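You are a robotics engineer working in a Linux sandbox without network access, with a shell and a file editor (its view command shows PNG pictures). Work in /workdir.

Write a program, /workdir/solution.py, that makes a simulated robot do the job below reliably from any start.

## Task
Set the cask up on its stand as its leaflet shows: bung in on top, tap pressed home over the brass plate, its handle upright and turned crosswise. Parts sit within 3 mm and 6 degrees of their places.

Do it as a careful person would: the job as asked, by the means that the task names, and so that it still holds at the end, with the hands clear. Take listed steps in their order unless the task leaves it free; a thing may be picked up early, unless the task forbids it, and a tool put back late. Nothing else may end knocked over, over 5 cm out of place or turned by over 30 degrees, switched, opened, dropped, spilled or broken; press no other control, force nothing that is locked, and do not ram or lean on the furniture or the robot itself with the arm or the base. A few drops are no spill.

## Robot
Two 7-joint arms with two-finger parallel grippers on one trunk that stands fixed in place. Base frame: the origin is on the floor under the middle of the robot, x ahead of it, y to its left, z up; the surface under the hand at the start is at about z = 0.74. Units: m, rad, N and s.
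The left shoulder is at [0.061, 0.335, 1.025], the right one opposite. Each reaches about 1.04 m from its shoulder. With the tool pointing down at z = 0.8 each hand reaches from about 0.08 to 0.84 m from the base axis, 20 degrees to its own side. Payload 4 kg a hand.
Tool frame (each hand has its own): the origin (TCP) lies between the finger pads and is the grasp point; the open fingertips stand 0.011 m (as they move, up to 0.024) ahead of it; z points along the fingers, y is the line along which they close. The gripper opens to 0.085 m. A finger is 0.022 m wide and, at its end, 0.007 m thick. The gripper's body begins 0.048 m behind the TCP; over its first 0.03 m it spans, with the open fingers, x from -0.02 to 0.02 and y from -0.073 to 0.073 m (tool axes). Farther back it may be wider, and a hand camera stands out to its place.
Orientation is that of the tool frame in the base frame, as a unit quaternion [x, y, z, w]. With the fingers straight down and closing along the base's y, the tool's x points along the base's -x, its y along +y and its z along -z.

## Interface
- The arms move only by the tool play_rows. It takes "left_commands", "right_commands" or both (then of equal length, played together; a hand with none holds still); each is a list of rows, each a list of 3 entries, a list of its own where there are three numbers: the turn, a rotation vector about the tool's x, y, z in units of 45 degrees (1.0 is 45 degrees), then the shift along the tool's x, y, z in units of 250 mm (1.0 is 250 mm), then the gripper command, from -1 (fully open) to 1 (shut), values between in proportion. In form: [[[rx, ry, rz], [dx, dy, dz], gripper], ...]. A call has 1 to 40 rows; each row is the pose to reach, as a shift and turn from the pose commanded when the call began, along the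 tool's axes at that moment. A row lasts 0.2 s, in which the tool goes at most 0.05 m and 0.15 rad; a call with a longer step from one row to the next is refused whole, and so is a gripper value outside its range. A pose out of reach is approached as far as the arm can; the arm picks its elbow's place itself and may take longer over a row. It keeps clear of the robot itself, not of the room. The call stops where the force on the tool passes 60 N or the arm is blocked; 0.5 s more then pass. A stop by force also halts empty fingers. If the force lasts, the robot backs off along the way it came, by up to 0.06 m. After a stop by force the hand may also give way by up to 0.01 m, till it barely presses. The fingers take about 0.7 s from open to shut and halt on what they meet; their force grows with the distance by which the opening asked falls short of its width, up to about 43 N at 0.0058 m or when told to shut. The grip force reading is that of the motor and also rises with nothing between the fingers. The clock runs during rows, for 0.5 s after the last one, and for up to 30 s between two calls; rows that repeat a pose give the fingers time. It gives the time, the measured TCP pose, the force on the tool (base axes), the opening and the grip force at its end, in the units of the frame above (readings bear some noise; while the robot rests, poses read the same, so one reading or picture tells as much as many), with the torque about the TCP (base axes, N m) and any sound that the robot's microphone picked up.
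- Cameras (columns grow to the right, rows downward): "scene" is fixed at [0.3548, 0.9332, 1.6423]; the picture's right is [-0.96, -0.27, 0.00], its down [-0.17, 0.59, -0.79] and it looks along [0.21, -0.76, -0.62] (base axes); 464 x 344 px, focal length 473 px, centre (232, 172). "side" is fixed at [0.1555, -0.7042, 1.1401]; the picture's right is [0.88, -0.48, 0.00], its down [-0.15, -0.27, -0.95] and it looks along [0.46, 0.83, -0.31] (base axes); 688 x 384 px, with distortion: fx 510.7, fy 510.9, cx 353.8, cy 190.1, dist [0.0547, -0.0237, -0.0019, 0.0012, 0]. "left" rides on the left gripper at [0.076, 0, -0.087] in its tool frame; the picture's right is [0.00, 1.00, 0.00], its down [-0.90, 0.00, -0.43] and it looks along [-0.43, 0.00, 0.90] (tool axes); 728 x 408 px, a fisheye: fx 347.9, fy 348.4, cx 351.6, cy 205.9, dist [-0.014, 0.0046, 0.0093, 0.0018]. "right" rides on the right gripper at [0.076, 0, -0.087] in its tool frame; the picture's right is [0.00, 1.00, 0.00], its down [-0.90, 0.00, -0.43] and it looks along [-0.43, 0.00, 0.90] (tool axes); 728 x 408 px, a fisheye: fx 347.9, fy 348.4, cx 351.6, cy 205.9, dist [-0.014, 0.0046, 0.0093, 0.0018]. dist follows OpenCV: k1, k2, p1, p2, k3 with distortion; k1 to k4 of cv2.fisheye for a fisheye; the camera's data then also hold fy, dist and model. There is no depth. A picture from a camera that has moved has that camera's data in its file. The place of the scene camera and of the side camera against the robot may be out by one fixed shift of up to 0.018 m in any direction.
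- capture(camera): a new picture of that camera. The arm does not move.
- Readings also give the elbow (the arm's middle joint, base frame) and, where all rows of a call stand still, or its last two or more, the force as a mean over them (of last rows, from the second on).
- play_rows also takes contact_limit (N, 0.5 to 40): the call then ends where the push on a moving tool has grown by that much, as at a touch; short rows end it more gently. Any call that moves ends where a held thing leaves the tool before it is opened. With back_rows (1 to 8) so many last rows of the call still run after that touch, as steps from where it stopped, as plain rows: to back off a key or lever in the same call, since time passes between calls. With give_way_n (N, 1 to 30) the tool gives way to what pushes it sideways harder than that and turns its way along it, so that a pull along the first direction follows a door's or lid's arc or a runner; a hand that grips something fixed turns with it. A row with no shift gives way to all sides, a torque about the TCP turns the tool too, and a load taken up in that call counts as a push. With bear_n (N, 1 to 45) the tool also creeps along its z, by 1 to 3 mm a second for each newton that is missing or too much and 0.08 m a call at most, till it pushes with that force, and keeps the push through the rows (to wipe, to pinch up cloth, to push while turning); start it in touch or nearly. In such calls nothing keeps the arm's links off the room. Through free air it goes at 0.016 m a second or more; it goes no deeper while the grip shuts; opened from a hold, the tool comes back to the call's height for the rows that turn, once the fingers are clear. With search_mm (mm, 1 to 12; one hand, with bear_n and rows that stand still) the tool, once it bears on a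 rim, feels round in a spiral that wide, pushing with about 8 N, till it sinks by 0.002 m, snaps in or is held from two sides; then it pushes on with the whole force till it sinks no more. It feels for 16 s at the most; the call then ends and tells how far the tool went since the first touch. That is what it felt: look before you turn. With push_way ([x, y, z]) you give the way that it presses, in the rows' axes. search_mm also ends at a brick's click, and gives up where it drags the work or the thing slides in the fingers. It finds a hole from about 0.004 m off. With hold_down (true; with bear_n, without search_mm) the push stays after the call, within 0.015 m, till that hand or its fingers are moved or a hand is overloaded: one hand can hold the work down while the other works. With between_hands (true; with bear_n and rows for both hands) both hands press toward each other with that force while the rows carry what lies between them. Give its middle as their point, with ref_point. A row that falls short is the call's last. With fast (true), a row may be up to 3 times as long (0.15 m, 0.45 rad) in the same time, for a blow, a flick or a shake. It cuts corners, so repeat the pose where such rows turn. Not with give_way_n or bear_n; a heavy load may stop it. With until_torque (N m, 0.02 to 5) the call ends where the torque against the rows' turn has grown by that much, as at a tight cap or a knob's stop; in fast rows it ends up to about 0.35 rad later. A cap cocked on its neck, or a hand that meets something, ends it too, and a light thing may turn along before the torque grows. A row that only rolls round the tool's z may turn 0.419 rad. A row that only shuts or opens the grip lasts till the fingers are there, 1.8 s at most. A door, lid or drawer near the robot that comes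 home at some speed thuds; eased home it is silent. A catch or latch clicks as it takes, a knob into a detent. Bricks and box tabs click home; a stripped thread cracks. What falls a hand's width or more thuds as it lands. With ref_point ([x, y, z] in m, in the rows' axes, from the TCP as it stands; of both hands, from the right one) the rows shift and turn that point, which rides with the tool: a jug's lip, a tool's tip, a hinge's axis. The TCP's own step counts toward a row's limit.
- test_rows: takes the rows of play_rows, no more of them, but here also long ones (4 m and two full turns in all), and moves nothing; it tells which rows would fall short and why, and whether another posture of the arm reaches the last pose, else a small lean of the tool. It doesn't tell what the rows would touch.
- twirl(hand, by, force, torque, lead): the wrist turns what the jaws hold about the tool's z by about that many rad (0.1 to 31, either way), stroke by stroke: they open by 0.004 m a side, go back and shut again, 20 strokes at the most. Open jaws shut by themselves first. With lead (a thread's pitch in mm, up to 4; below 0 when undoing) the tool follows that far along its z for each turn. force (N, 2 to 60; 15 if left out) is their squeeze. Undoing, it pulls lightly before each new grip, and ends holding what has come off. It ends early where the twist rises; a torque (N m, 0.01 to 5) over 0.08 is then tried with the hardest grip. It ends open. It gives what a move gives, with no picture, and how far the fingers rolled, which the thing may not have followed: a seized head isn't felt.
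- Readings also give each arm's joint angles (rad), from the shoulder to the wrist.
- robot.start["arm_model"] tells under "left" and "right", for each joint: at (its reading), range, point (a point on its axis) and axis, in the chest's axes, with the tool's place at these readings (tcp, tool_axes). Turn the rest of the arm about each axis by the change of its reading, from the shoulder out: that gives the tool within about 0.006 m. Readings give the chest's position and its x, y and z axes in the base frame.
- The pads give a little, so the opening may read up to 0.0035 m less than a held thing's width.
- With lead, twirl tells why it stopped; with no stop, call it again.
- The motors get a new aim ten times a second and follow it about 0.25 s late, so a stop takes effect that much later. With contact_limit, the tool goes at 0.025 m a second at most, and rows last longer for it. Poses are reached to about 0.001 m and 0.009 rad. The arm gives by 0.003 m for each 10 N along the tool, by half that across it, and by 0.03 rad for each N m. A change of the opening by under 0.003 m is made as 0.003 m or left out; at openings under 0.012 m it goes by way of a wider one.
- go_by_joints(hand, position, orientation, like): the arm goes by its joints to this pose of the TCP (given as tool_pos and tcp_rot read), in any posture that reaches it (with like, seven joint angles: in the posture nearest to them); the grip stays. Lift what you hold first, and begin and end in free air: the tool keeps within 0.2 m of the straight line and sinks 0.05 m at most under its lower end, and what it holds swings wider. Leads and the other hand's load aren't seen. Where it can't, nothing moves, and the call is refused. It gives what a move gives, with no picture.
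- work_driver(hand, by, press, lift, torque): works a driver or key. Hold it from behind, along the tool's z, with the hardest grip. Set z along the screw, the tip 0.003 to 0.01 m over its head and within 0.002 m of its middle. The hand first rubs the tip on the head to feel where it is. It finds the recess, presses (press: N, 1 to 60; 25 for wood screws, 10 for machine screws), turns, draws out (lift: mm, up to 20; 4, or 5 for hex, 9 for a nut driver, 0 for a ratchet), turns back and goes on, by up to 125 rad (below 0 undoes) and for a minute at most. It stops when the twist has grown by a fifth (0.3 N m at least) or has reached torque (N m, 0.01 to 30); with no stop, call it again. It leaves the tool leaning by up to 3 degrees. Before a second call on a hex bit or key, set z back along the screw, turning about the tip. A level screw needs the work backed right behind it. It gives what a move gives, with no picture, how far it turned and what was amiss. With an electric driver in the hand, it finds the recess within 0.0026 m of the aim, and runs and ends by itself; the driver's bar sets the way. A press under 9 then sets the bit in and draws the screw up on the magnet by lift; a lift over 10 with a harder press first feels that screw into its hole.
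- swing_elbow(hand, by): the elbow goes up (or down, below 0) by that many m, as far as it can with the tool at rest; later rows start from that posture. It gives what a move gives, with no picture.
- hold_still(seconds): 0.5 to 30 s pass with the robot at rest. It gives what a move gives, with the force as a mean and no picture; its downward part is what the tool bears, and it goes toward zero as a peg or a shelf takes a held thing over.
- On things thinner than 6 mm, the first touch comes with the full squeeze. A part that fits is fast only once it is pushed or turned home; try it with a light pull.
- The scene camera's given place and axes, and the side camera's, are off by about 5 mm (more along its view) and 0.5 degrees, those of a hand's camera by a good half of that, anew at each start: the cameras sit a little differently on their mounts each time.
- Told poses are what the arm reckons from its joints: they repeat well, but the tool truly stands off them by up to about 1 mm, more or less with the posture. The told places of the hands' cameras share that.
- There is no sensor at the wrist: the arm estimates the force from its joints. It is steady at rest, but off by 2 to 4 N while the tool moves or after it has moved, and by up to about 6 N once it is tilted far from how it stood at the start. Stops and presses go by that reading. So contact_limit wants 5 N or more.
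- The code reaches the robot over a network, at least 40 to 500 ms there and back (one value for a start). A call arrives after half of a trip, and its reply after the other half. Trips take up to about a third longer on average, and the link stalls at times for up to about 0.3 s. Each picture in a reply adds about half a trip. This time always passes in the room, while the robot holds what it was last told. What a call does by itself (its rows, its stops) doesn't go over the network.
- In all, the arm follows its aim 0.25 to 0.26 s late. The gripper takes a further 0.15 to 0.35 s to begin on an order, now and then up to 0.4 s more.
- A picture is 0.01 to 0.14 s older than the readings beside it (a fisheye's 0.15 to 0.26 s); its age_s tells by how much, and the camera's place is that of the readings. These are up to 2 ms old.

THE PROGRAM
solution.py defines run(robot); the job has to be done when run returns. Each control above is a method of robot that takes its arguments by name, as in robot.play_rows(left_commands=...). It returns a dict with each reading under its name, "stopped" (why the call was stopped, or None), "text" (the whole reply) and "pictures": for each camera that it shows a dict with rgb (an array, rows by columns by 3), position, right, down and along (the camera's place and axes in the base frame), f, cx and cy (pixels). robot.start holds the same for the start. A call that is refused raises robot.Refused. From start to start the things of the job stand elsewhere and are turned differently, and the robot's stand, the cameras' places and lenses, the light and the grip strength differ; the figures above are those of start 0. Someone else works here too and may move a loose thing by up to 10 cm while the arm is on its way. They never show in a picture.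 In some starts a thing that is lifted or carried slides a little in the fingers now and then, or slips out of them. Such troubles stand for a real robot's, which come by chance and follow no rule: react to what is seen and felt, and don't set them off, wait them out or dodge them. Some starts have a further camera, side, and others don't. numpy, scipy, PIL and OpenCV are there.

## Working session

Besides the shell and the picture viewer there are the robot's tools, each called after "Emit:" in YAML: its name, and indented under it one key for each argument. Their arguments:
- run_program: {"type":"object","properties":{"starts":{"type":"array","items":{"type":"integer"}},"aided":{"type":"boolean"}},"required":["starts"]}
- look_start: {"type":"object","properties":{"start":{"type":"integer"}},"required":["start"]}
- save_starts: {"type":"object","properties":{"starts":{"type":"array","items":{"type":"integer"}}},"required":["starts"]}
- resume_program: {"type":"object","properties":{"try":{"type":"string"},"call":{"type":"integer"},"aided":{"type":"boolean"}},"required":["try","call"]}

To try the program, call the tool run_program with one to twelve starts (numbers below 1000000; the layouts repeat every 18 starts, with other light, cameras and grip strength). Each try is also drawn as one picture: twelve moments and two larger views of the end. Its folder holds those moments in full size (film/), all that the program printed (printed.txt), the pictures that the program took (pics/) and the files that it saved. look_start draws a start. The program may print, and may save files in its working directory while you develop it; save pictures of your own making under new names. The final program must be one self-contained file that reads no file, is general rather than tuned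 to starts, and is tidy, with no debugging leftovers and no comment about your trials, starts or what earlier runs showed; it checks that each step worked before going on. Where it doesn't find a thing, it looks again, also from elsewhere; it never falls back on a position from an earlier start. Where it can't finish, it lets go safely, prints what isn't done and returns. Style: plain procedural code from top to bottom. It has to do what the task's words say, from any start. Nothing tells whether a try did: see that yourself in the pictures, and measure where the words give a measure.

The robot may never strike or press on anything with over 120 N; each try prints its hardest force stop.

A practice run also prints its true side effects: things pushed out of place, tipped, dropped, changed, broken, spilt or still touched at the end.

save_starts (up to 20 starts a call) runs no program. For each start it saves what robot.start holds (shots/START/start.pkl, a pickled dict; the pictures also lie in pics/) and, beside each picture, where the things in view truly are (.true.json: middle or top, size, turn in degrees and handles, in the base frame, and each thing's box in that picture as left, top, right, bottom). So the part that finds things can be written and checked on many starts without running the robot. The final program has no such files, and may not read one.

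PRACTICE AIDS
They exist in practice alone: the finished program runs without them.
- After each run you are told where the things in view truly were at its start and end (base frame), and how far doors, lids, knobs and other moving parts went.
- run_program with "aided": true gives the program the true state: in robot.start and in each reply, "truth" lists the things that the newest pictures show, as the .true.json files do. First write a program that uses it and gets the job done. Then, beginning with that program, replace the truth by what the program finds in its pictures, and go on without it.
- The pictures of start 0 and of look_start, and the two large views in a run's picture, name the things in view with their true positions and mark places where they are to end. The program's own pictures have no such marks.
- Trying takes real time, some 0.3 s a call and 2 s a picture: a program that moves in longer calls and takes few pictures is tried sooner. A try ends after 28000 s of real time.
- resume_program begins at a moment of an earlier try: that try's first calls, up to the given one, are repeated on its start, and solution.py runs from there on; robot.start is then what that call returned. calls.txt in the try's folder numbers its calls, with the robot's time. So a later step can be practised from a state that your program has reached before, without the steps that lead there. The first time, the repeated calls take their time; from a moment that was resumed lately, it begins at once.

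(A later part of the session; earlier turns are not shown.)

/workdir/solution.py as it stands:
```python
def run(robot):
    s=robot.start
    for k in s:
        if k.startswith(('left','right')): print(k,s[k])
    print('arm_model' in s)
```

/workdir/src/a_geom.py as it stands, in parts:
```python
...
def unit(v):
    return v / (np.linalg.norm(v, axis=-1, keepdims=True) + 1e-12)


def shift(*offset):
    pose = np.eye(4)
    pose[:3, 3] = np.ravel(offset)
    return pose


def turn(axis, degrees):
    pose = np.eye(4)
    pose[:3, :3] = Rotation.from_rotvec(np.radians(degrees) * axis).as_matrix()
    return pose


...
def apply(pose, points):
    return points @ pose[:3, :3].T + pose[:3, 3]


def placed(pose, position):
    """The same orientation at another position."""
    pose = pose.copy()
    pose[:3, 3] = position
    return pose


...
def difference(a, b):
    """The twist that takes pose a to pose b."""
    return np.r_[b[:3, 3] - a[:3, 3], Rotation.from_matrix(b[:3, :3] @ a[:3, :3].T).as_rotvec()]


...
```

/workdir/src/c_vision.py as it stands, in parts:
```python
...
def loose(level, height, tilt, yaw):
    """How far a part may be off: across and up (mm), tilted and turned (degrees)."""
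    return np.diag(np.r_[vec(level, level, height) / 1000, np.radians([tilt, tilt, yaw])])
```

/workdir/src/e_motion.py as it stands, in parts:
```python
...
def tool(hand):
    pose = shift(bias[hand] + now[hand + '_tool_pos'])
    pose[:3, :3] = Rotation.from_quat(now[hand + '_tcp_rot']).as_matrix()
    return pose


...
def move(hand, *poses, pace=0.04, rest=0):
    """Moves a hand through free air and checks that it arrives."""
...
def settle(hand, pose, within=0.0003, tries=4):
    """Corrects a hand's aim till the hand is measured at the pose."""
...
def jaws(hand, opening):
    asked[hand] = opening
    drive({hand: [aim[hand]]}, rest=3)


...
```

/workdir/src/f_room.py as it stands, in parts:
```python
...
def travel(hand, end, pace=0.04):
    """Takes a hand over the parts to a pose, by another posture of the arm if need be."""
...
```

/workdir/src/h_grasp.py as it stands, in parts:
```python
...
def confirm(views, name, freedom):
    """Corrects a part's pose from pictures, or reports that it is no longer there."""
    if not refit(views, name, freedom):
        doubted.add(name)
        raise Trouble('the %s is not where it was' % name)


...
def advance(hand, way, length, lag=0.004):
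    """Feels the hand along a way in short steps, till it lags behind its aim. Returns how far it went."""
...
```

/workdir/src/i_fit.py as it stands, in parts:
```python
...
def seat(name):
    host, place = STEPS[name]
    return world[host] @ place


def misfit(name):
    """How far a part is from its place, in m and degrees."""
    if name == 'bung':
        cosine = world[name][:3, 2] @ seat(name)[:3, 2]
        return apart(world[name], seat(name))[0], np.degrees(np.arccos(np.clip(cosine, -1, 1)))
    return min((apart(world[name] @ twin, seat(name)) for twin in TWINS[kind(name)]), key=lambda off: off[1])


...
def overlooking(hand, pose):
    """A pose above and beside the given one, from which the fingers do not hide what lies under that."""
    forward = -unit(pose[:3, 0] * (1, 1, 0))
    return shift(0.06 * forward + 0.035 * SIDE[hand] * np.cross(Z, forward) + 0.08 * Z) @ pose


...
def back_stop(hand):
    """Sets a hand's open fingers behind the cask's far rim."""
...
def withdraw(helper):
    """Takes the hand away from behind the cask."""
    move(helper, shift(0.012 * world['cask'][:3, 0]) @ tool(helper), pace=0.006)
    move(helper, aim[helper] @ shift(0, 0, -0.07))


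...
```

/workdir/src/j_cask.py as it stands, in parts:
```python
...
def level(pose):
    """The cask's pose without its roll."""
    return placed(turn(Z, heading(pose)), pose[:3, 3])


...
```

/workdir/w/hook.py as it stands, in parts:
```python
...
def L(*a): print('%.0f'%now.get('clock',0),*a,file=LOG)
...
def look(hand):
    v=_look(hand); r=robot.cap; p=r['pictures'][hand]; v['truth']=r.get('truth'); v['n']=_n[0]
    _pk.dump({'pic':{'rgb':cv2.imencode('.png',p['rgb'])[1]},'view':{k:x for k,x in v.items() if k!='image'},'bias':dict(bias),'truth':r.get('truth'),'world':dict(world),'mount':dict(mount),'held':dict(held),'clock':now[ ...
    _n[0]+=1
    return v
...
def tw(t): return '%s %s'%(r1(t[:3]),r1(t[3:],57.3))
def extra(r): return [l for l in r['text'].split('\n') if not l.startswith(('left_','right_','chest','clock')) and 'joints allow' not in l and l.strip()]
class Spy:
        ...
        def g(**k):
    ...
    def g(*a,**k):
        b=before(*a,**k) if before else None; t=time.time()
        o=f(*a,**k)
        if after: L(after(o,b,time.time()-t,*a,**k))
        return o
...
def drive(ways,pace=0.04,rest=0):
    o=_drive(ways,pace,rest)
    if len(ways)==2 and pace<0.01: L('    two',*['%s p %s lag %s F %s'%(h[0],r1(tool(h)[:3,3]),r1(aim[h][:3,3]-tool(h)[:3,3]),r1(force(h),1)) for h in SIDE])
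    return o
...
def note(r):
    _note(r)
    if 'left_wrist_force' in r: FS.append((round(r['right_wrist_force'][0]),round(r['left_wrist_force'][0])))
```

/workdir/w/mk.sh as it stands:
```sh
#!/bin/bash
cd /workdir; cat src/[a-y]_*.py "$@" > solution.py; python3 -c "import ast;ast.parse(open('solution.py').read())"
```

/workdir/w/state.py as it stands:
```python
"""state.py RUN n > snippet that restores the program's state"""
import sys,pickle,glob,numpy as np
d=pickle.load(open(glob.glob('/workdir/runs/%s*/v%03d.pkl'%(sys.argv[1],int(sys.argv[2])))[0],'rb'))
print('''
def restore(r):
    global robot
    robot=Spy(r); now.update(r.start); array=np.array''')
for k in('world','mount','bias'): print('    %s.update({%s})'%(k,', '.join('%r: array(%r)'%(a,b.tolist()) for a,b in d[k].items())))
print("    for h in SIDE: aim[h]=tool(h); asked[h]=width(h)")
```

```bash
cd /workdir; cat >> src/e_motion.py <<'EOF'


def arm_axes(hand, angles):
    """For these joint angles: a point on each joint's axis, the axes, and the TCP (about the chest)."""
    model, pose, points, axes = robot.start['arm_model'][hand], np.eye(4), [], []
    for point, axis, change in zip(np.array(model['point']), unit(np.array(model['axis'])), angles - model['at']):
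        points.append(apply(pose, point))
        axes.append(pose[:3, :3] @ axis)
        pose = pose @ shift(point) @ turn(axis, np.degrees(change)) @ shift(-point)
    return np.array(points), np.array(axes), apply(pose, vec(*model['tcp']))


def brace(hand, push):
    """Swings the elbow to where the wrist's two weak joints share that push on the fingers best."""
    start, options = vec(*now[hand + '_joint angles']), []
    low, high = np.array(robot.start['arm_model'][hand]['range']).T
    for sense in (1, -1):
        angles = start
        for _ in range(80):
            points, axes, tcp = arm_axes(hand, angles)
            speeds = np.cross(axes, tcp - points)
            torques = speeds @ push + np.cross(axes, (tcp + points[5]) / 2 - points) @ (-12 * Z)
            rise = points[3, 2] - arm_axes(hand, start)[0][3, 2]
            options.append((np.abs(torques[4:6]).max() + 3 * abs(rise), rise))
            swing = np.linalg.svd(np.c_[speeds, axes].T)[2][-1]
            rate = swing[:3] @ np.cross(axes[:3], points[3] - points[:3])[:, 2]
            angles = angles + 0.02 * sense * np.sign(rate) * swing
            if abs(rate) < 0.02 or points[3, 2] < -0.05 or (angles < low + 0.1).any() or (angles > high - 0.1).any():
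                break
    rise = min(options)[1]
    if abs(rise) > 0.015:
        note(robot.swing_elbow(hand=hand, by=float(rise)))
EOF
python3 w/state.py 022_start2 43 > w/st.py; cat > w/e8.py <<'EOF'
def tr(tag):
    T=robot.capture(camera='right')['truth']
    L(tag,' | '.join('%s %s %.0f %.0f'%(t['name'].split()[-1],[round(c*1000) for c in t['centre']],t['yaw'],t['tilt']) for t in T if t['name'].split()[-1] in('tap','cask','plinth')))
def capy(hand,d):
    P,A_,tcp=arm_axes(hand,vec(*now[hand+'_joint angles'])); u=np.cross(A_,tcp-P)@d; g=np.cross(A_,(tcp+P[5])/2-P)@(-12*Z)
    return '%s cap %s q %s elbow %s'%(hand,[round((9-np.sign(u[i])*g[i])/abs(u[i])) for i in (4,5)],now[hand+'_joint angles'],now[hand+'_elbow'])
def run(r):
    restore(r)
    drive({h:[tool(h)] for h in SIDE},pace=0.003)
    world['cask']=shift(-0.005,0,0)@world['cask']; world['tap']=seat('tap')@shift(-0.0025,0,0)
    withdraw('left')
    jaws('right',0.031); move('right',shift(0,0,0.015)@tool('right'),pace=0.008); move('right',shift(0,0,0.035)@aim['right'])
    views=[look('right')]; move('right',overlooking('right',aim['right'])); views.append(look('right'))
    confirm(views,'cask',loose(3,0.5,1,1)); confirm(views,'tap',loose(2,2,3,3)); misfit('tap'); tr('released')
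    asked['right']=0
    pose=world['tap']@shift(-0.029,0,0); pose=placed(level(world['cask']),pose[:3,3])@turn(X,45)@DOWN@shift(0.011,0,-0.008)
    pre=shift(-0.012,0,0)@pose
    travel('right',pre@shift(0,0,-0.05)); L(capy('right',-X)); brace('right',-45*X); L(capy('right',-X)); L(extra(now))
    move('right',pre,pace=0.015); L(capy('right',-X))
    back_stop('left'); L(capy('left',X)); move('left',shift(0.005,0,0)@aim['left']); p=tool('left'); brace('left',45*X); L(capy('left',X),tw(difference(p,tool('left'))))
    advance('left',-X,0.006,0.002)
    settle('right',shift(0.008,0,0)@pre)
    advance('right',X,0.012,0.003); tr('touch')
    way=X; anchor={h:tool(h)[:3,3] for h in SIDE}
    for i in range(24):
        common=np.clip(0.6*(anchor['left']-tool('left')[:3,3])@way,-0.001,0.001); steps={}
        for h,inward in(('right',0.002),('left',-0.002)):
            off=anchor[h]-tool(h)[:3,3]
            steps[h]=[shift(0.6*(off-(off@way)*way)+(common+inward)*way)@aim[h]]
        ok=drive(steps,pace=0.001)
        if 'snap' in now['text'] or not ok: break
    L(capy('right',-X)); L(capy('left',X)); tr('pressed')
    drive({h:[tool(h)] for h in SIDE},pace=0.003); tr('relaxed')
    withdraw('left'); move('right',shift(-0.012,0,0)@tool('right'),pace=0.006); tr('end')
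EOF
w/mk.sh w/hook.py w/st.py w/e8.py
```

```text
(no output)
```

Emit:
resume_program:
  try: "022_start2"
  call: 237
  aided: true

```text
start 2: the program crashed; ended at 304 s after 2 calls; force stops 0; side effects: cask barrel is still touched; picture: runs/024_start2/film.png
truly, at the start (base frame, m): cask cradle middle [0.489, -0.15, 0.781], turned -90.0 degrees; cask cradle middle [0.564, -0.15, 0.781], turned -90.0 degrees; small oak cask middle [0.459, 0.27, 0.803], turned -90.0 degrees; tap handle middle [0.397, -0.345, 0.765], turned 135.0 degrees; wooden bung middle [0.446, -0.26, 0.765], turned 144.0 degrees; wooden cask tap middle [0.37, -0.11, 0.761], turned -90.0 degrees; cask leaflet middle [0.748, 0.17, 0.873], turned -92.0 degrees; cask plinth middle [0.459, 0.05, 0.759], turned -90.0 degrees; cask work board middle [0.459, 0.05, 0.756], turned -90.0 degrees
truly, at the end (base frame, m): cask cradle middle [0.448, 0.051, 0.786], turned -90.0 degrees; cask cradle middle [0.529, 0.051, 0.786], turned -90.0 degrees; small oak cask middle [0.485, 0.051, 0.85], turned -90.0 degrees; tap handle middle [0.397, -0.345, 0.765], turned 135.0 degrees; wooden bung middle [0.446, -0.26, 0.765], turned 144.0 degrees; wooden cask tap middle [0.317, 0.057, 0.761], turned -57.0 degrees; cask plinth middle [0.458, 0.051, 0.759], turned -90.0 degrees; cask work board middle [0.459, 0.05, 0.756], turned -90.0 degrees; cask leaflet middle [0.748, 0.17, 0.873], turned -92.0 degrees
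Traceback (most recent call last):
  File "solution.py", line 1847, in run
    withdraw('left')
    ~~~~~~~~^^^^^^^^
  File "solution.py", line 1417, in withdraw
    move(helper, shift(0.012 * world['cask'][:3, 0]) @ tool(helper), pace=0.006)
    ~~~~^^^^^^^^^^^^^^^^^^^^^^^^^^^^^^^^^^^^^^^^^^^^^^^^^^^^^^^^^^^^^^^^^^^^^^^^
  File "solution.py", line 758, in move
    raise Trouble('the %s hand did not reach its pose' % hand)
<run_path>.Trouble: the left hand did not reach its pose
```

```bash
cd /workdir; sed 's/, / /g' runs/024*/log.txt | cut -c1-175
```

```text
303     two r p [396.2 51.9 869.9] lag [-14.3 0.0 -2.2] F [-33.9 -3.3 8.4] l p [568.7 58.1 857.5] lag [1.8 0.5 1.3] F [32.8 0.4 -1.2]
```

Emit:
resume_program:
  try: "022_start2"
  call: 238
  aided: true

```text
start 2: the program ran to its end; ended at 355 s after 49 calls; force stops 0; side effects: none; picture: runs/025_start2/film.png
truly, at the start (base frame, m): cask cradle middle [0.489, -0.15, 0.781], turned -90.0 degrees; cask cradle middle [0.564, -0.15, 0.781], turned -90.0 degrees; small oak cask middle [0.459, 0.27, 0.803], turned -90.0 degrees; tap handle middle [0.397, -0.345, 0.765], turned 135.0 degrees; wooden bung middle [0.446, -0.26, 0.765], turned 144.0 degrees; wooden cask tap middle [0.37, -0.11, 0.761], turned -90.0 degrees; cask leaflet middle [0.748, 0.17, 0.873], turned -92.0 degrees; cask plinth middle [0.459, 0.05, 0.759], turned -90.0 degrees; cask work board middle [0.459, 0.05, 0.756], turned -90.0 degrees
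truly, at the end (base frame, m): cask cradle middle [0.449, 0.052, 0.786], turned -90.0 degrees; cask cradle middle [0.529, 0.052, 0.786], turned -90.0 degrees; small oak cask middle [0.481, 0.052, 0.848], turned -90.0 degrees; tap handle middle [0.397, -0.345, 0.765], turned 135.0 degrees; wooden bung middle [0.446, -0.26, 0.765], turned 144.0 degrees; wooden cask tap middle [0.403, 0.052, 0.848], turned -90.0 degrees; cask plinth middle [0.458, 0.051, 0.759], turned -90.0 degrees; cask work board middle [0.459, 0.05, 0.756], turned -90.0 degrees; cask leaflet middle [0.748, 0.17, 0.873], turned -92.0 degrees
```

```bash
cd /workdir; sed 's/, / /g' runs/025*/log.txt | cut -c1-175
```

```text
305     two r p [380.6 52.2 868.1] lag [0.8 -0.4 -0.2] F [-0.2 0.8 -0.5] l p [569.6 58.2 858.6] lag [0.6 0.2 0.1] F [3.5 -1.5 -1.0]
315   refit cask v[0 1] True 0.89 d [-0.4 0.4 0.1] [-0.4 0.2 -0.2] err [-0.0 0.4 -0.2] tilt 90
315   refit tap v[0 1] True 0.89 d [-0.2 0.9 -0.9] [2.0 -2.0 -0.6] err [-0.8 0.4 -0.2] tilt 93
315 MISFIT tap 2.6 mm 3.3 deg [-2.3 0.3 -1.3]
315 released cask [483 51 848] -90 90 | tap [403 52 847] -91 93 | plinth [458 51 759] -90 0
315   reach right True
319 right cap [479 641] q [-0.356 0.843 -1.14 2.251 1.098 0.061 1.607] elbow [0.3481 -0.4469 1.309]
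319 right cap [479 641] q [-0.356 0.843 -1.14 2.251 1.098 0.061 1.607] elbow [0.3481 -0.4469 1.309]
319 ['stops so far: 1']
320 right cap [163 506] q [-0.058 0.782 -0.796 2.225 1.037 -0.18 1.618] elbow [0.352 -0.3538 1.327]
320   reach left True
325   advance left gone 5.1 of 5.5 lag [0.6 -0.4 0.0] F [3.0 0.3 -0.3] moved [-5.1 0.3 -0.2]
325 left cap [74 34] q [-0.312 1.121 -1.051 1.365 0.333 0.955 2.686] elbow [0.4159 0.4539 1.213]
328 left cap [44 42] q [-0.372 1.333 -1.419 1.339 0.77 1.114 2.405] elbow [0.4361 0.4879 1.1301] [0.3 0.3 0.0] [0.1 -0.0 -0.0]
330   advance left gone 5.7 of 6.0 lag [0.2 -0.4 0.0] F [4.6 0.5 -0.9] moved [-5.7 0.3 0.1]
335   advance right gone 4.1 of 12.0 lag [4.0 0.4 -0.6] F [-7.5 -1.0 2.1] moved [4.1 0.4 0.6]
335 touch cask [481 51 848] -90 90 | tap [402 52 847] -90 91 | plinth [458 51 759] -90 0
336     two r p [362.6 47.5 852.3] lag [5.8 0.4 -0.9] F [-10.7 -0.9 2.4] l p [568.8 58.6 857.9] lag [-2.4 -0.8 0.0] F [9.2 -0.1 -1.2]
338     two r p [362.5 47.7 851.8] lag [7.9 0.2 -0.6] F [-13.1 -2.1 3.1] l p [568.7 59.0 858.0] lag [-4.3 -1.5 -0.1] F [12.1 0.0 -2.1]
339     two r p [362.4 47.5 851.8] lag [10.1 0.3 -0.5] F [-15.8 -2.7 2.6] l p [568.5 59.5 858.9] lag [-6.1 -2.5 -1.0] F [14.4 0.4 -2.7]
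340     two r p [363.2 47.8 852.3] lag [11.5 0.0 -0.9] F [-19.6 -2.3 3.4] l p [569.1 59.4 858.5] lag [-8.5 -3.3 -1.2] F [17.6 1.2 -2.6]
341     two r p [363.0 47.6 852.2] lag [13.5 0.0 -1.0] F [-22.3 -1.8 4.8] l p [568.7 59.4 858.7] lag [-10.3 -4.1 -1.8] F [21.7 2.1 -2.7]
343     two r p [363.2 47.8 852.2] lag [15.3 -0.2 -1.1] F [-26.0 -2.8 5.0] l p [568.8 59.4 858.8] lag [-12.3 -4.8 -2.4] F [24.9 2.6 -2.7]
344     two r p [362.9 48.2 852.4] lag [17.6 -0.8 -1.4] F [-28.4 -3.0 5.4] l p [568.2 58.9 858.1] lag [-13.7 -5.1 -2.2] F [27.9 2.8 -3.0]
345     two r p [363.5 47.5 852.3] lag [19.4 -0.5 -1.5] F [-31.4 -2.6 5.4] l p [568.6 59.1 858.3] lag [-15.7 -5.8 -2.5] F [30.1 3.3 -3.1]
346     two r p [363.4 47.5 852.2] lag [21.6 -0.5 -1.6] F [-34.2 -3.0 6.2] l p [568.4 59.2 858.2] lag [-17.4 -6.5 -2.7] F [32.9 3.6 -2.7]
348     two r p [364.0 47.6 852.0] lag [23.3 -0.6 -1.5] F [-37.9 -3.8 7.8] l p [569.2 59.2 858.3] lag [-20.0 -7.2 -2.9] F [35.3 3.5 -2.9]
348     !! 42 ['heard: snap'] None
349     two r p [364.4 47.9 853.2] lag [24.6 -1.0 -2.7] F [-39.3 -4.8 8.5] l p [568.6 59.1 858.2] lag [-21.6 -7.7 -3.1] F [36.2 1.4 -1.5]
349 right cap [10253 1356] q [-0.18 0.901 -0.983 2.157 1.131 0.003 1.597] elbow [0.3801 -0.397 1.2901]
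349 left cap [44 45] q [-0.403 1.304 -1.407 1.429 0.803 1.025 2.351] elbow [0.428 0.4981 1.1422]
349 pressed cask [482 52 848] -90 90 | tap [403 52 848] -90 90 | plinth [458 51 759] -90 0
351     two r p [363.6 47.4 853.1] lag [0.8 0.5 0.1] F [-2.8 0.0 0.3] l p [568.4 59.3 858.3] lag [0.2 -0.2 -0.1] F [4.4 -1.0 -1.2]
351 relaxed cask [481 52 848] -90 90 | tap [403 52 848] -90 90 | plinth [458 51 759] -90 0
355 end cask [481 52 848] -90 90 | tap [403 52 848] -90 90 | plinth [458 51 759] -90 0
```

```bash
cd /workdir; awk '/plan bung/{f=1} f' runs/022_start0/log.txt | grep -v -e "reach .* True"  | sed 's/, / /g; s/ True//' | cut -c1-175 | head -32; echo; awk '/plan bung/{f=1} f' runs/022_start2/log.txt | grep -v -e "reach .* True"  | sed 's/, / /g; s/ True//' | cut -c1-175 | head -26
```

```text
413 plan bung 1s right open 48 hold [-0.0 0.0 27.2] pick yaw -60 [-0.0 -0.0] goal yaw -15 [-0.9 -0.1]
419   refit bung v[67] 0.95 d [0.0 0.1 -0.1] [-0.0 0.0 -0.0] err [0.8 1.0 -0.2] tilt 0
422   refit bung v[67 68] 0.91 d [-0.0 -0.1 0.4] [-0.1 -0.0 0.0] err [0.8 0.9 0.3] tilt 0
434   refit cask v[69] 0.98 d [-0.0 0.3 -0.8] [-0.4 -0.0 -0.2] err [0.6 -0.1 0.2] tilt 90
434   grip v[69] 0.92 0s w 32.0 d [-0.3 0.2 -0.0] [0.0 0.0 0.0] err [0.1 0.3 0.7] tilt 1
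443   refit cask v[69 70] 0.97 d [0.0 -0.0 0.5] [-0.0 -0.0 -0.1] err [0.6 -0.1 0.7] tilt 90
444   refit cask v[71] 0.98 d [-0.1 0.7 -1.0] [-0.0 0.0 -0.0] err [0.5 0.6 -0.3] tilt 90
444   grip v[70 71] 0.75 1s w 32.0 d [-0.4 0.2 -0.1] [0.0 0.9 -0.0] err [0.9 -0.0 0.9] tilt 2
455   advance right gone 14.5 of 24.0 lag [1.0 -0.2 -5.1] F [-1.9 2.1 7.3] moved [-0.2 0.0 -14.5]
468   refit plinth v[72 73] 0.94 d [0.1 -0.1 -0.0] [-0.0 -0.0 -0.0] err [0.9 0.7 0.6] tilt 0
468   refit cask v[72 73] 0.97 d [-0.1 -0.1 -0.4] [-0.0 -0.1 0.1] err [0.5 -0.2 0.3] tilt 90
468   refit bung v[72 73] 0.75 d [0.1 0.9 2.0] [-0.1 -0.1 0.0] err [0.4 -0.1 -0.7] tilt 2
468 MISFIT bung 2.2 mm 0.1 deg [0.1 0.8 2.0]
468 PRINT Trying again: the bung does not sit right
468 plan bung 1s right open 48 hold [-0.0 0.0 27.2] pick yaw -60 [-1.3 -0.3] goal yaw -15 [-1.3 -0.3]
474   refit bung v[74] 0.64 d [2.9 -4.5 0.1] [0.1 0.0 -0.0] err [3.3 -4.6 -0.6] tilt 2
477   refit bung v[74 75] False 0.46 d [0.0 0.0 0.0] [0.0 0.0 0.0] err [3.3 -4.6 -0.6] tilt 2
477 PRINT Trying again: the bung is not where it was
493   refit plinth v[76 77 78] 0.97 d [-0.0 0.1 -0.3] [-0.0 0.0 0.1] err [0.9 0.8 0.3] tilt 0
493   refit cask v[76 77 78] 0.93 d [-0.2 0.2 0.1] [0.1 0.0 -0.0] err [0.4 -0.0 0.4] tilt 90
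493   refit tap v[76 77 78] 0.80 d [0.5 0.2 0.1] [0.1 1.0 0.0] err [0.5 -0.2 0.1] tilt 90
493   refit bung v[76 77 78] 0.71 d [-0.0 0.0 0.0] [0.2 -0.0 0.0] err [0.3 0.5 -0.3] tilt 2
493 MISFIT bung 2.7 mm 1.8 deg [0.2 1.3 2.4]
493 plan bung 1s right open 48 hold [-0.0 -0.0 27.2] pick yaw -135 [0.6 -0.1] goal yaw 0 [-1.2 -0.2]
498   refit bung v[79] 0.58 d [-0.3 0.1 -0.0] [0.0 -0.1 -0.0] err [0.1 0.5 -0.3] tilt 2
501   refit bung v[79 80] 0.78 d [0.2 -0.1 -0.1] [-0.1 -0.0 -0.0] err [0.3 0.5 -0.4] tilt 2
515   refit cask v[81] False 0.16 d [0.0 0.0 0.0] [0.0 0.0 0.0] err [-57.6 31.0 -103.6] tilt 93
515 PRINT Trying again: the cask is not where it was
530   refit plinth v[82 83 84] 0.84 d [1.5 0.1 0.1] [0.0 0.0 -0.1] err [0.5 0.9 0.4] tilt 0
530   refit tap v[82 83 84] False 0.34 d [0.0 0.0 0.0] [0.0 0.0 0.0] err [-122.1 -16.2 19.1] tilt 105
530   refit cask v[82 83 84] False 0.17 d [0.0 0.0 0.0] [0.0 0.0 0.0] err [32.8 4.4 -3.3] tilt 105
530   refit cask v[82 83 84] False 0.18 d [0.0 0.0 0.0] [0.0 0.0 0.0] err [29.4 4.0 -1.6] tilt 105

674 plan bung 2s right open 48 hold [-0.0 0.0 27.2] pick yaw -60 [-0.0 0.0] goal yaw -16 [-0.6 0.1]
681   refit bung v[73] 0.95 d [0.3 0.4 -0.1] [0.0 -0.2 -0.0] err [-0.6 0.1 -0.2] tilt 0
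684   refit bung v[73 74] 0.91 d [0.2 -0.0 -0.2] [-0.1 -0.1 -0.0] err [-0.4 0.1 -0.4] tilt 0
697   refit cask v[75] 0.99 d [0.2 -0.2 -0.5] [-3.0 0.0 0.3] err [-0.1 0.6 -0.4] tilt 90
697   grip v[75] 0.80 0s w 31.9 d [-0.3 0.6 -0.1] [0.0 0.0 0.0] err [0.3 0.7 -0.8] tilt 1
705   refit cask v[75 76] 0.96 d [-0.0 0.1 0.4] [-0.1 0.2 -0.1] err [-0.1 0.7 -0.1] tilt 90
707   refit cask v[77] 0.90 d [-0.3 0.7 0.2] [-3.0 0.0 0.0] err [-0.4 1.4 0.1] tilt 90
707   grip v[76 77] 0.93 0s w 31.9 d [-0.1 0.2 -0.0] [-0.0 0.1 -0.0] err [-0.0 0.7 0.0] tilt 4
716   advance right gone 10.3 of 24.0 lag [-0.5 -1.5 -6.8] F [-2.5 -2.1 6.6] moved [-1.1 0.3 -10.3]
725   advance right gone 11.2 of 24.0 lag [-1.6 -0.6 -5.6] F [-1.5 -1.4 7.7] moved [0.6 -0.4 -11.2]
738   refit plinth v[78 79] 0.87 d [0.1 0.1 -0.0] [0.0 -0.0 0.1] err [0.1 0.1 -0.0] tilt 0
738   refit cask v[78 79] 0.97 d [1.1 0.4 0.0] [0.0 -0.0 0.2] err [0.0 0.1 -0.0] tilt 90
738   refit bung v[78 79] 0.72 d [0.3 -0.1 5.2] [0.1 -0.1 0.0] err [0.6 0.4 -2.0] tilt 3
738 MISFIT bung 5.2 mm 0.1 deg [0.2 -0.4 5.1]
738 PRINT Trying again: the bung does not sit right
738 plan bung 1s right open 48 hold [-0.0 -0.0 27.2] pick yaw -151 [-3.6 0.2] goal yaw -16 [-3.7 0.3]
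746   refit bung v[80] 0.87 d [-1.8 -0.5 0.3] [0.2 0.1 -0.1] err [-1.2 -0.1 -1.7] tilt 3
748   refit bung v[80 81] 0.90 d [0.6 0.3 1.1] [0.0 0.1 -0.1] err [-0.6 0.3 -0.6] tilt 3
761   refit cask v[82] 1.00 d [1.6 0.1 0.0] [6.8 -0.1 0.0] err [-0.3 0.2 0.0] tilt 90
761   grip v[82] 0.48 0s w 31.3 d [0.4 0.4 4.6] [0.0 -0.8 0.0] err [1.7 -0.1 -2.7] tilt 4
770   refit cask v[82 83] 0.96 d [0.1 0.0 -0.1] [-0.0 0.0 -0.0] err [-0.2 0.2 -0.1] tilt 90
772   refit cask v[84] 0.90 d [0.0 0.5 0.5] [-3.0 0.0 0.0] err [-0.2 0.7 0.4] tilt 90
772   grip v[83 84] 0.92 0s w 31.3 d [1.9 0.4 -2.7] [-0.0 1.3 0.0] err [-0.2 0.9 -0.0] tilt 3
782   advance right gone 18.7 of 24.0 lag [-1.2 -0.4 -6.8] F [-0.7 -3.2 8.9] moved [0.2 0.8 -18.7]
796   refit plinth v[85 86] 0.88 d [-0.0 -0.0 0.1] [-0.0 0.0 -0.1] err [0.0 0.1 0.1] tilt 0
796   refit cask v[85 86] 0.97 d [1.3 0.1 0.2] [0.0 -0.2 0.4] err [0.1 0.3 0.1] tilt 90
```

```bash
cd /workdir; awk '$2>=441 && $2<=457' runs/022_start0/calls.txt | tr '\n' ';'; echo; for s in 3 5; do awk '/plan bung/{f=1} f' runs/022_start$s/log.txt | grep -e advance -e "grip v" -e "MISFIT bung" | head -5 | cut -c1-150; done;  for s in 0 2 3 5; do awk '/plan handle/{f=1} /plan bung/{f=0} f' runs/022_start$s/log.txt | grep -e advance -e "grip v" -e "MISFIT" -e "refit tap" | head -9 | sed 's/, / /g; s/ True//'| cut -c1-150; done
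```

```text
367 441.7 s play_rows;368 442.9 s hold_still;369 443.0 s capture;370 444.3 s hold_still;371 444.4 s capture;372 446.6 s play_rows;373 447.4 s play_rows;374 448.2 s play_rows;375 449.1 s play_rows;376 449.9 s play_rows;377 450.9 s play_rows;378 451.9 s play_rows;379 452.9 s play_rows;380 453.9 s play_rows;381 455.0 s play_rows;
798   grip v[99] 0.93 0s w 31.2 d [-0.9, 0.7, -0.5] [0.0, 0.2, -0.0] err [1.9, 0.7, -0.7] tilt 1
808   grip v[100, 101] 0.92 0s w 31.2 d [0.0, 0.0, -0.4] [0.0, 0.2, -0.0] err [1.3, 0.4, -0.4] tilt 4
821   advance right gone 18.0 of 24.0 lag [-0.8, -0.9, -5.7] F [2.1, -1.2, 8.3] moved [0.0, -0.7, -18.0]
835 MISFIT bung 1.9 mm 0.1 deg [0.2, 1.0, -1.7]
930   advance right gone 1.5 of 4.0 lag [-1.3, -0.4, -2.5] F [0.3, -0.4, 3.5] moved [-0.1, 0.0, -1.5]
523   grip v[82] 0.92 0s w 32.0 d [-0.3, 0.1, 0.1] [0.0, 0.2, -0.0] err [0.8, 0.5, 0.3] tilt 2
532   grip v[83, 84] 0.90 0s w 31.6 d [0.1, 0.0, -0.1] [-0.0, 0.8, 0.0] err [-0.1, 0.3, 0.5] tilt 4
542   advance right gone 18.4 of 24.0 lag [0.3, -1.2, -5.6] F [-1.0, 0.0, 10.0] moved [-0.3, -0.2, -18.4]
555 MISFIT bung 1.9 mm 0.1 deg [0.8, 0.3, -1.7]
615 MISFIT bung 1.8 mm 0.1 deg [1.3, -0.2, -1.2]
374   refit tap v[62] 0.95 d [0.6 0.3 0.1] [0.0 0.0 -0.3] err [0.8 0.5 0.9] tilt 90
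374   grip v[62] 0.92 0s w 36.0 d [0.2 0.2 0.2] [-0.0 -0.2 -0.0] err [1.0 -0.3 -0.8] tilt 1
383   refit tap v[62 63] 0.93 d [-0.2 -0.0 -0.5] [-0.1 -0.3 0.0] err [0.6 0.5 0.3] tilt 90
384   refit tap v[64] 0.95 d [0.3 -0.6 -1.5] [-0.0 0.0 0.0] err [0.9 -0.1 -1.2] tilt 90
384   grip v[63 64] 0.87 0s w 36.0 d [0.0 0.0 -0.4] [-0.0 -0.0 0.0] err [1.2 -0.1 -0.3] tilt 1
400   advance right gone 35.3 of 41.0 lag [1.2 -0.1 -4.6] F [-2.8 1.3 9.7] moved [0.3 -0.7 -35.3]
413   refit tap v[65 66] 0.82 d [-0.5 0.1 0.2] [-0.1 0.3 0.0] err [0.1 0.6 0.5] tilt 90
413 MISFIT handle 1.2 mm 0.4 deg [-0.1 0.3 -1.2]
635   refit tap v[68] 0.93 d [-1.5 0.9 0.0] [-0.0 -0.0 -1.2] err [-0.3 0.3 2.3] tilt 93
635   grip v[68] 0.77 0s w 36.0 d [0.1 0.8 0.3] [0.1 -0.0 0.0] err [0.3 0.3 -0.3] tilt 1
644   refit tap v[68 69] 0.86 d [-0.3 0.1 -1.6] [0.2 -0.5 -0.8] err [-0.6 0.4 0.6] tilt 93
646   refit tap v[70] 0.97 d [0.4 0.2 -0.9] [-0.0 -0.0 -0.0] err [-0.2 0.6 -0.3] tilt 93
646   grip v[69 70] 0.59 1s w 36.0 d [-1.3 -0.6 2.4] [-0.1 2.2 -0.0] err [2.5 -0.3 -2.9] tilt 1
662   advance right gone 32.4 of 41.0 lag [-0.5 -0.6 -5.6] F [-3.0 0.2 8.8] moved [-0.2 0.0 -32.4]
674   refit tap v[71 72] 0.74 d [-0.2 -0.2 -0.1] [2.0 -2.9 -0.2] err [-0.8 1.2 0.5] tilt 94
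674 MISFIT handle 1.1 mm 0.5 deg [0.4 0.8 -0.6]
730   refit tap v[92] 0.94 d [-1.5 -0.8 -0.2] [-0.0 -0.1 -0.1] err [0.5 -0.1 2.5] tilt 93
730   grip v[92] 0.94 0s w 36.0 d [-0.8 -0.1 -0.6] [0.0 0.2 -0.0] err [1.0 0.0 0.3] tilt 1
740   refit tap v[92 93] 0.93 d [0.1 0.5 -2.7] [0.6 -0.6 -0.4] err [0.6 0.4 -0.2] tilt 93
741   refit tap v[94] 0.92 d [-0.1 -0.1 -0.6] [0.0 -0.0 -0.0] err [0.4 0.3 -0.8] tilt 93
741   grip v[93 94] 0.59 1s w 36.0 d [-1.0 -0.1 4.8] [-0.0 2.0 0.0] err [2.0 0.1 -0.9] tilt 0
760   advance right gone 37.3 of 41.0 lag [-1.0 -0.3 -3.7] F [2.4 -1.0 6.2] moved [1.1 0.4 -37.3]
774   refit tap v[95 96] 0.86 d [0.7 1.5 0.1] [1.4 -1.0 -0.7] err [1.3 0.9 -0.1] tilt 94
774 MISFIT handle 1.6 mm 0.9 deg [-0.5 0.3 1.5]
930   advance right gone 1.5 of 4.0 lag [-1.3 -0.4 -2.5] F [0.3 -0.4 3.5] moved [-0.1 0.0 -1.5]
415   refit tap v[67] False 0.00 d [0.0 0.0 0.0] [0.0 0.0 0.0] err [0.7 -0.5 0.4] tilt 90
429   refit tap v[68 69 70] 0.84 d [-0.0 -0.1 0.0] [-1.5 0.0 -0.1] err [1.7 -0.6 -0.2] tilt 90
429 MISFIT tap 0.5 mm 1.2 deg [0.4 -0.2 -0.1]
435   grip v[71] 0.91 0s w 36.0 d [4.9 0.1 4.7] [0.0 1.0 -0.0] err [3.3 -0.3 0.0] tilt 1
438   advance right gone 4.0 of 12.0 lag [-0.1 -0.2 -3.6] F [-1.0 1.1 9.6] moved [0.3 0.0 -4.0]
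465   refit tap v[75] 1.00 d [-0.1 0.3 0.0] [0.0 0.0 0.1] err [1.5 -0.4 -0.2] tilt 90
465   grip v[75] 0.92 0s w 36.0 d [-4.6 -0.5 3.8] [0.1 1.3 -0.0] err [4.0 -0.6 -3.5] tilt 3
474   refit tap v[75 76] 0.98 d [-0.2 -0.1 0.2] [-0.2 0.5 0.1] err [1.4 -0.5 -0.0] tilt 90
476   refit tap v[77] 0.92 d [0.9 -0.2 -1.1] [-0.0 -0.0 0.0] err [2.2 -0.7 -1.1] tilt 90
```

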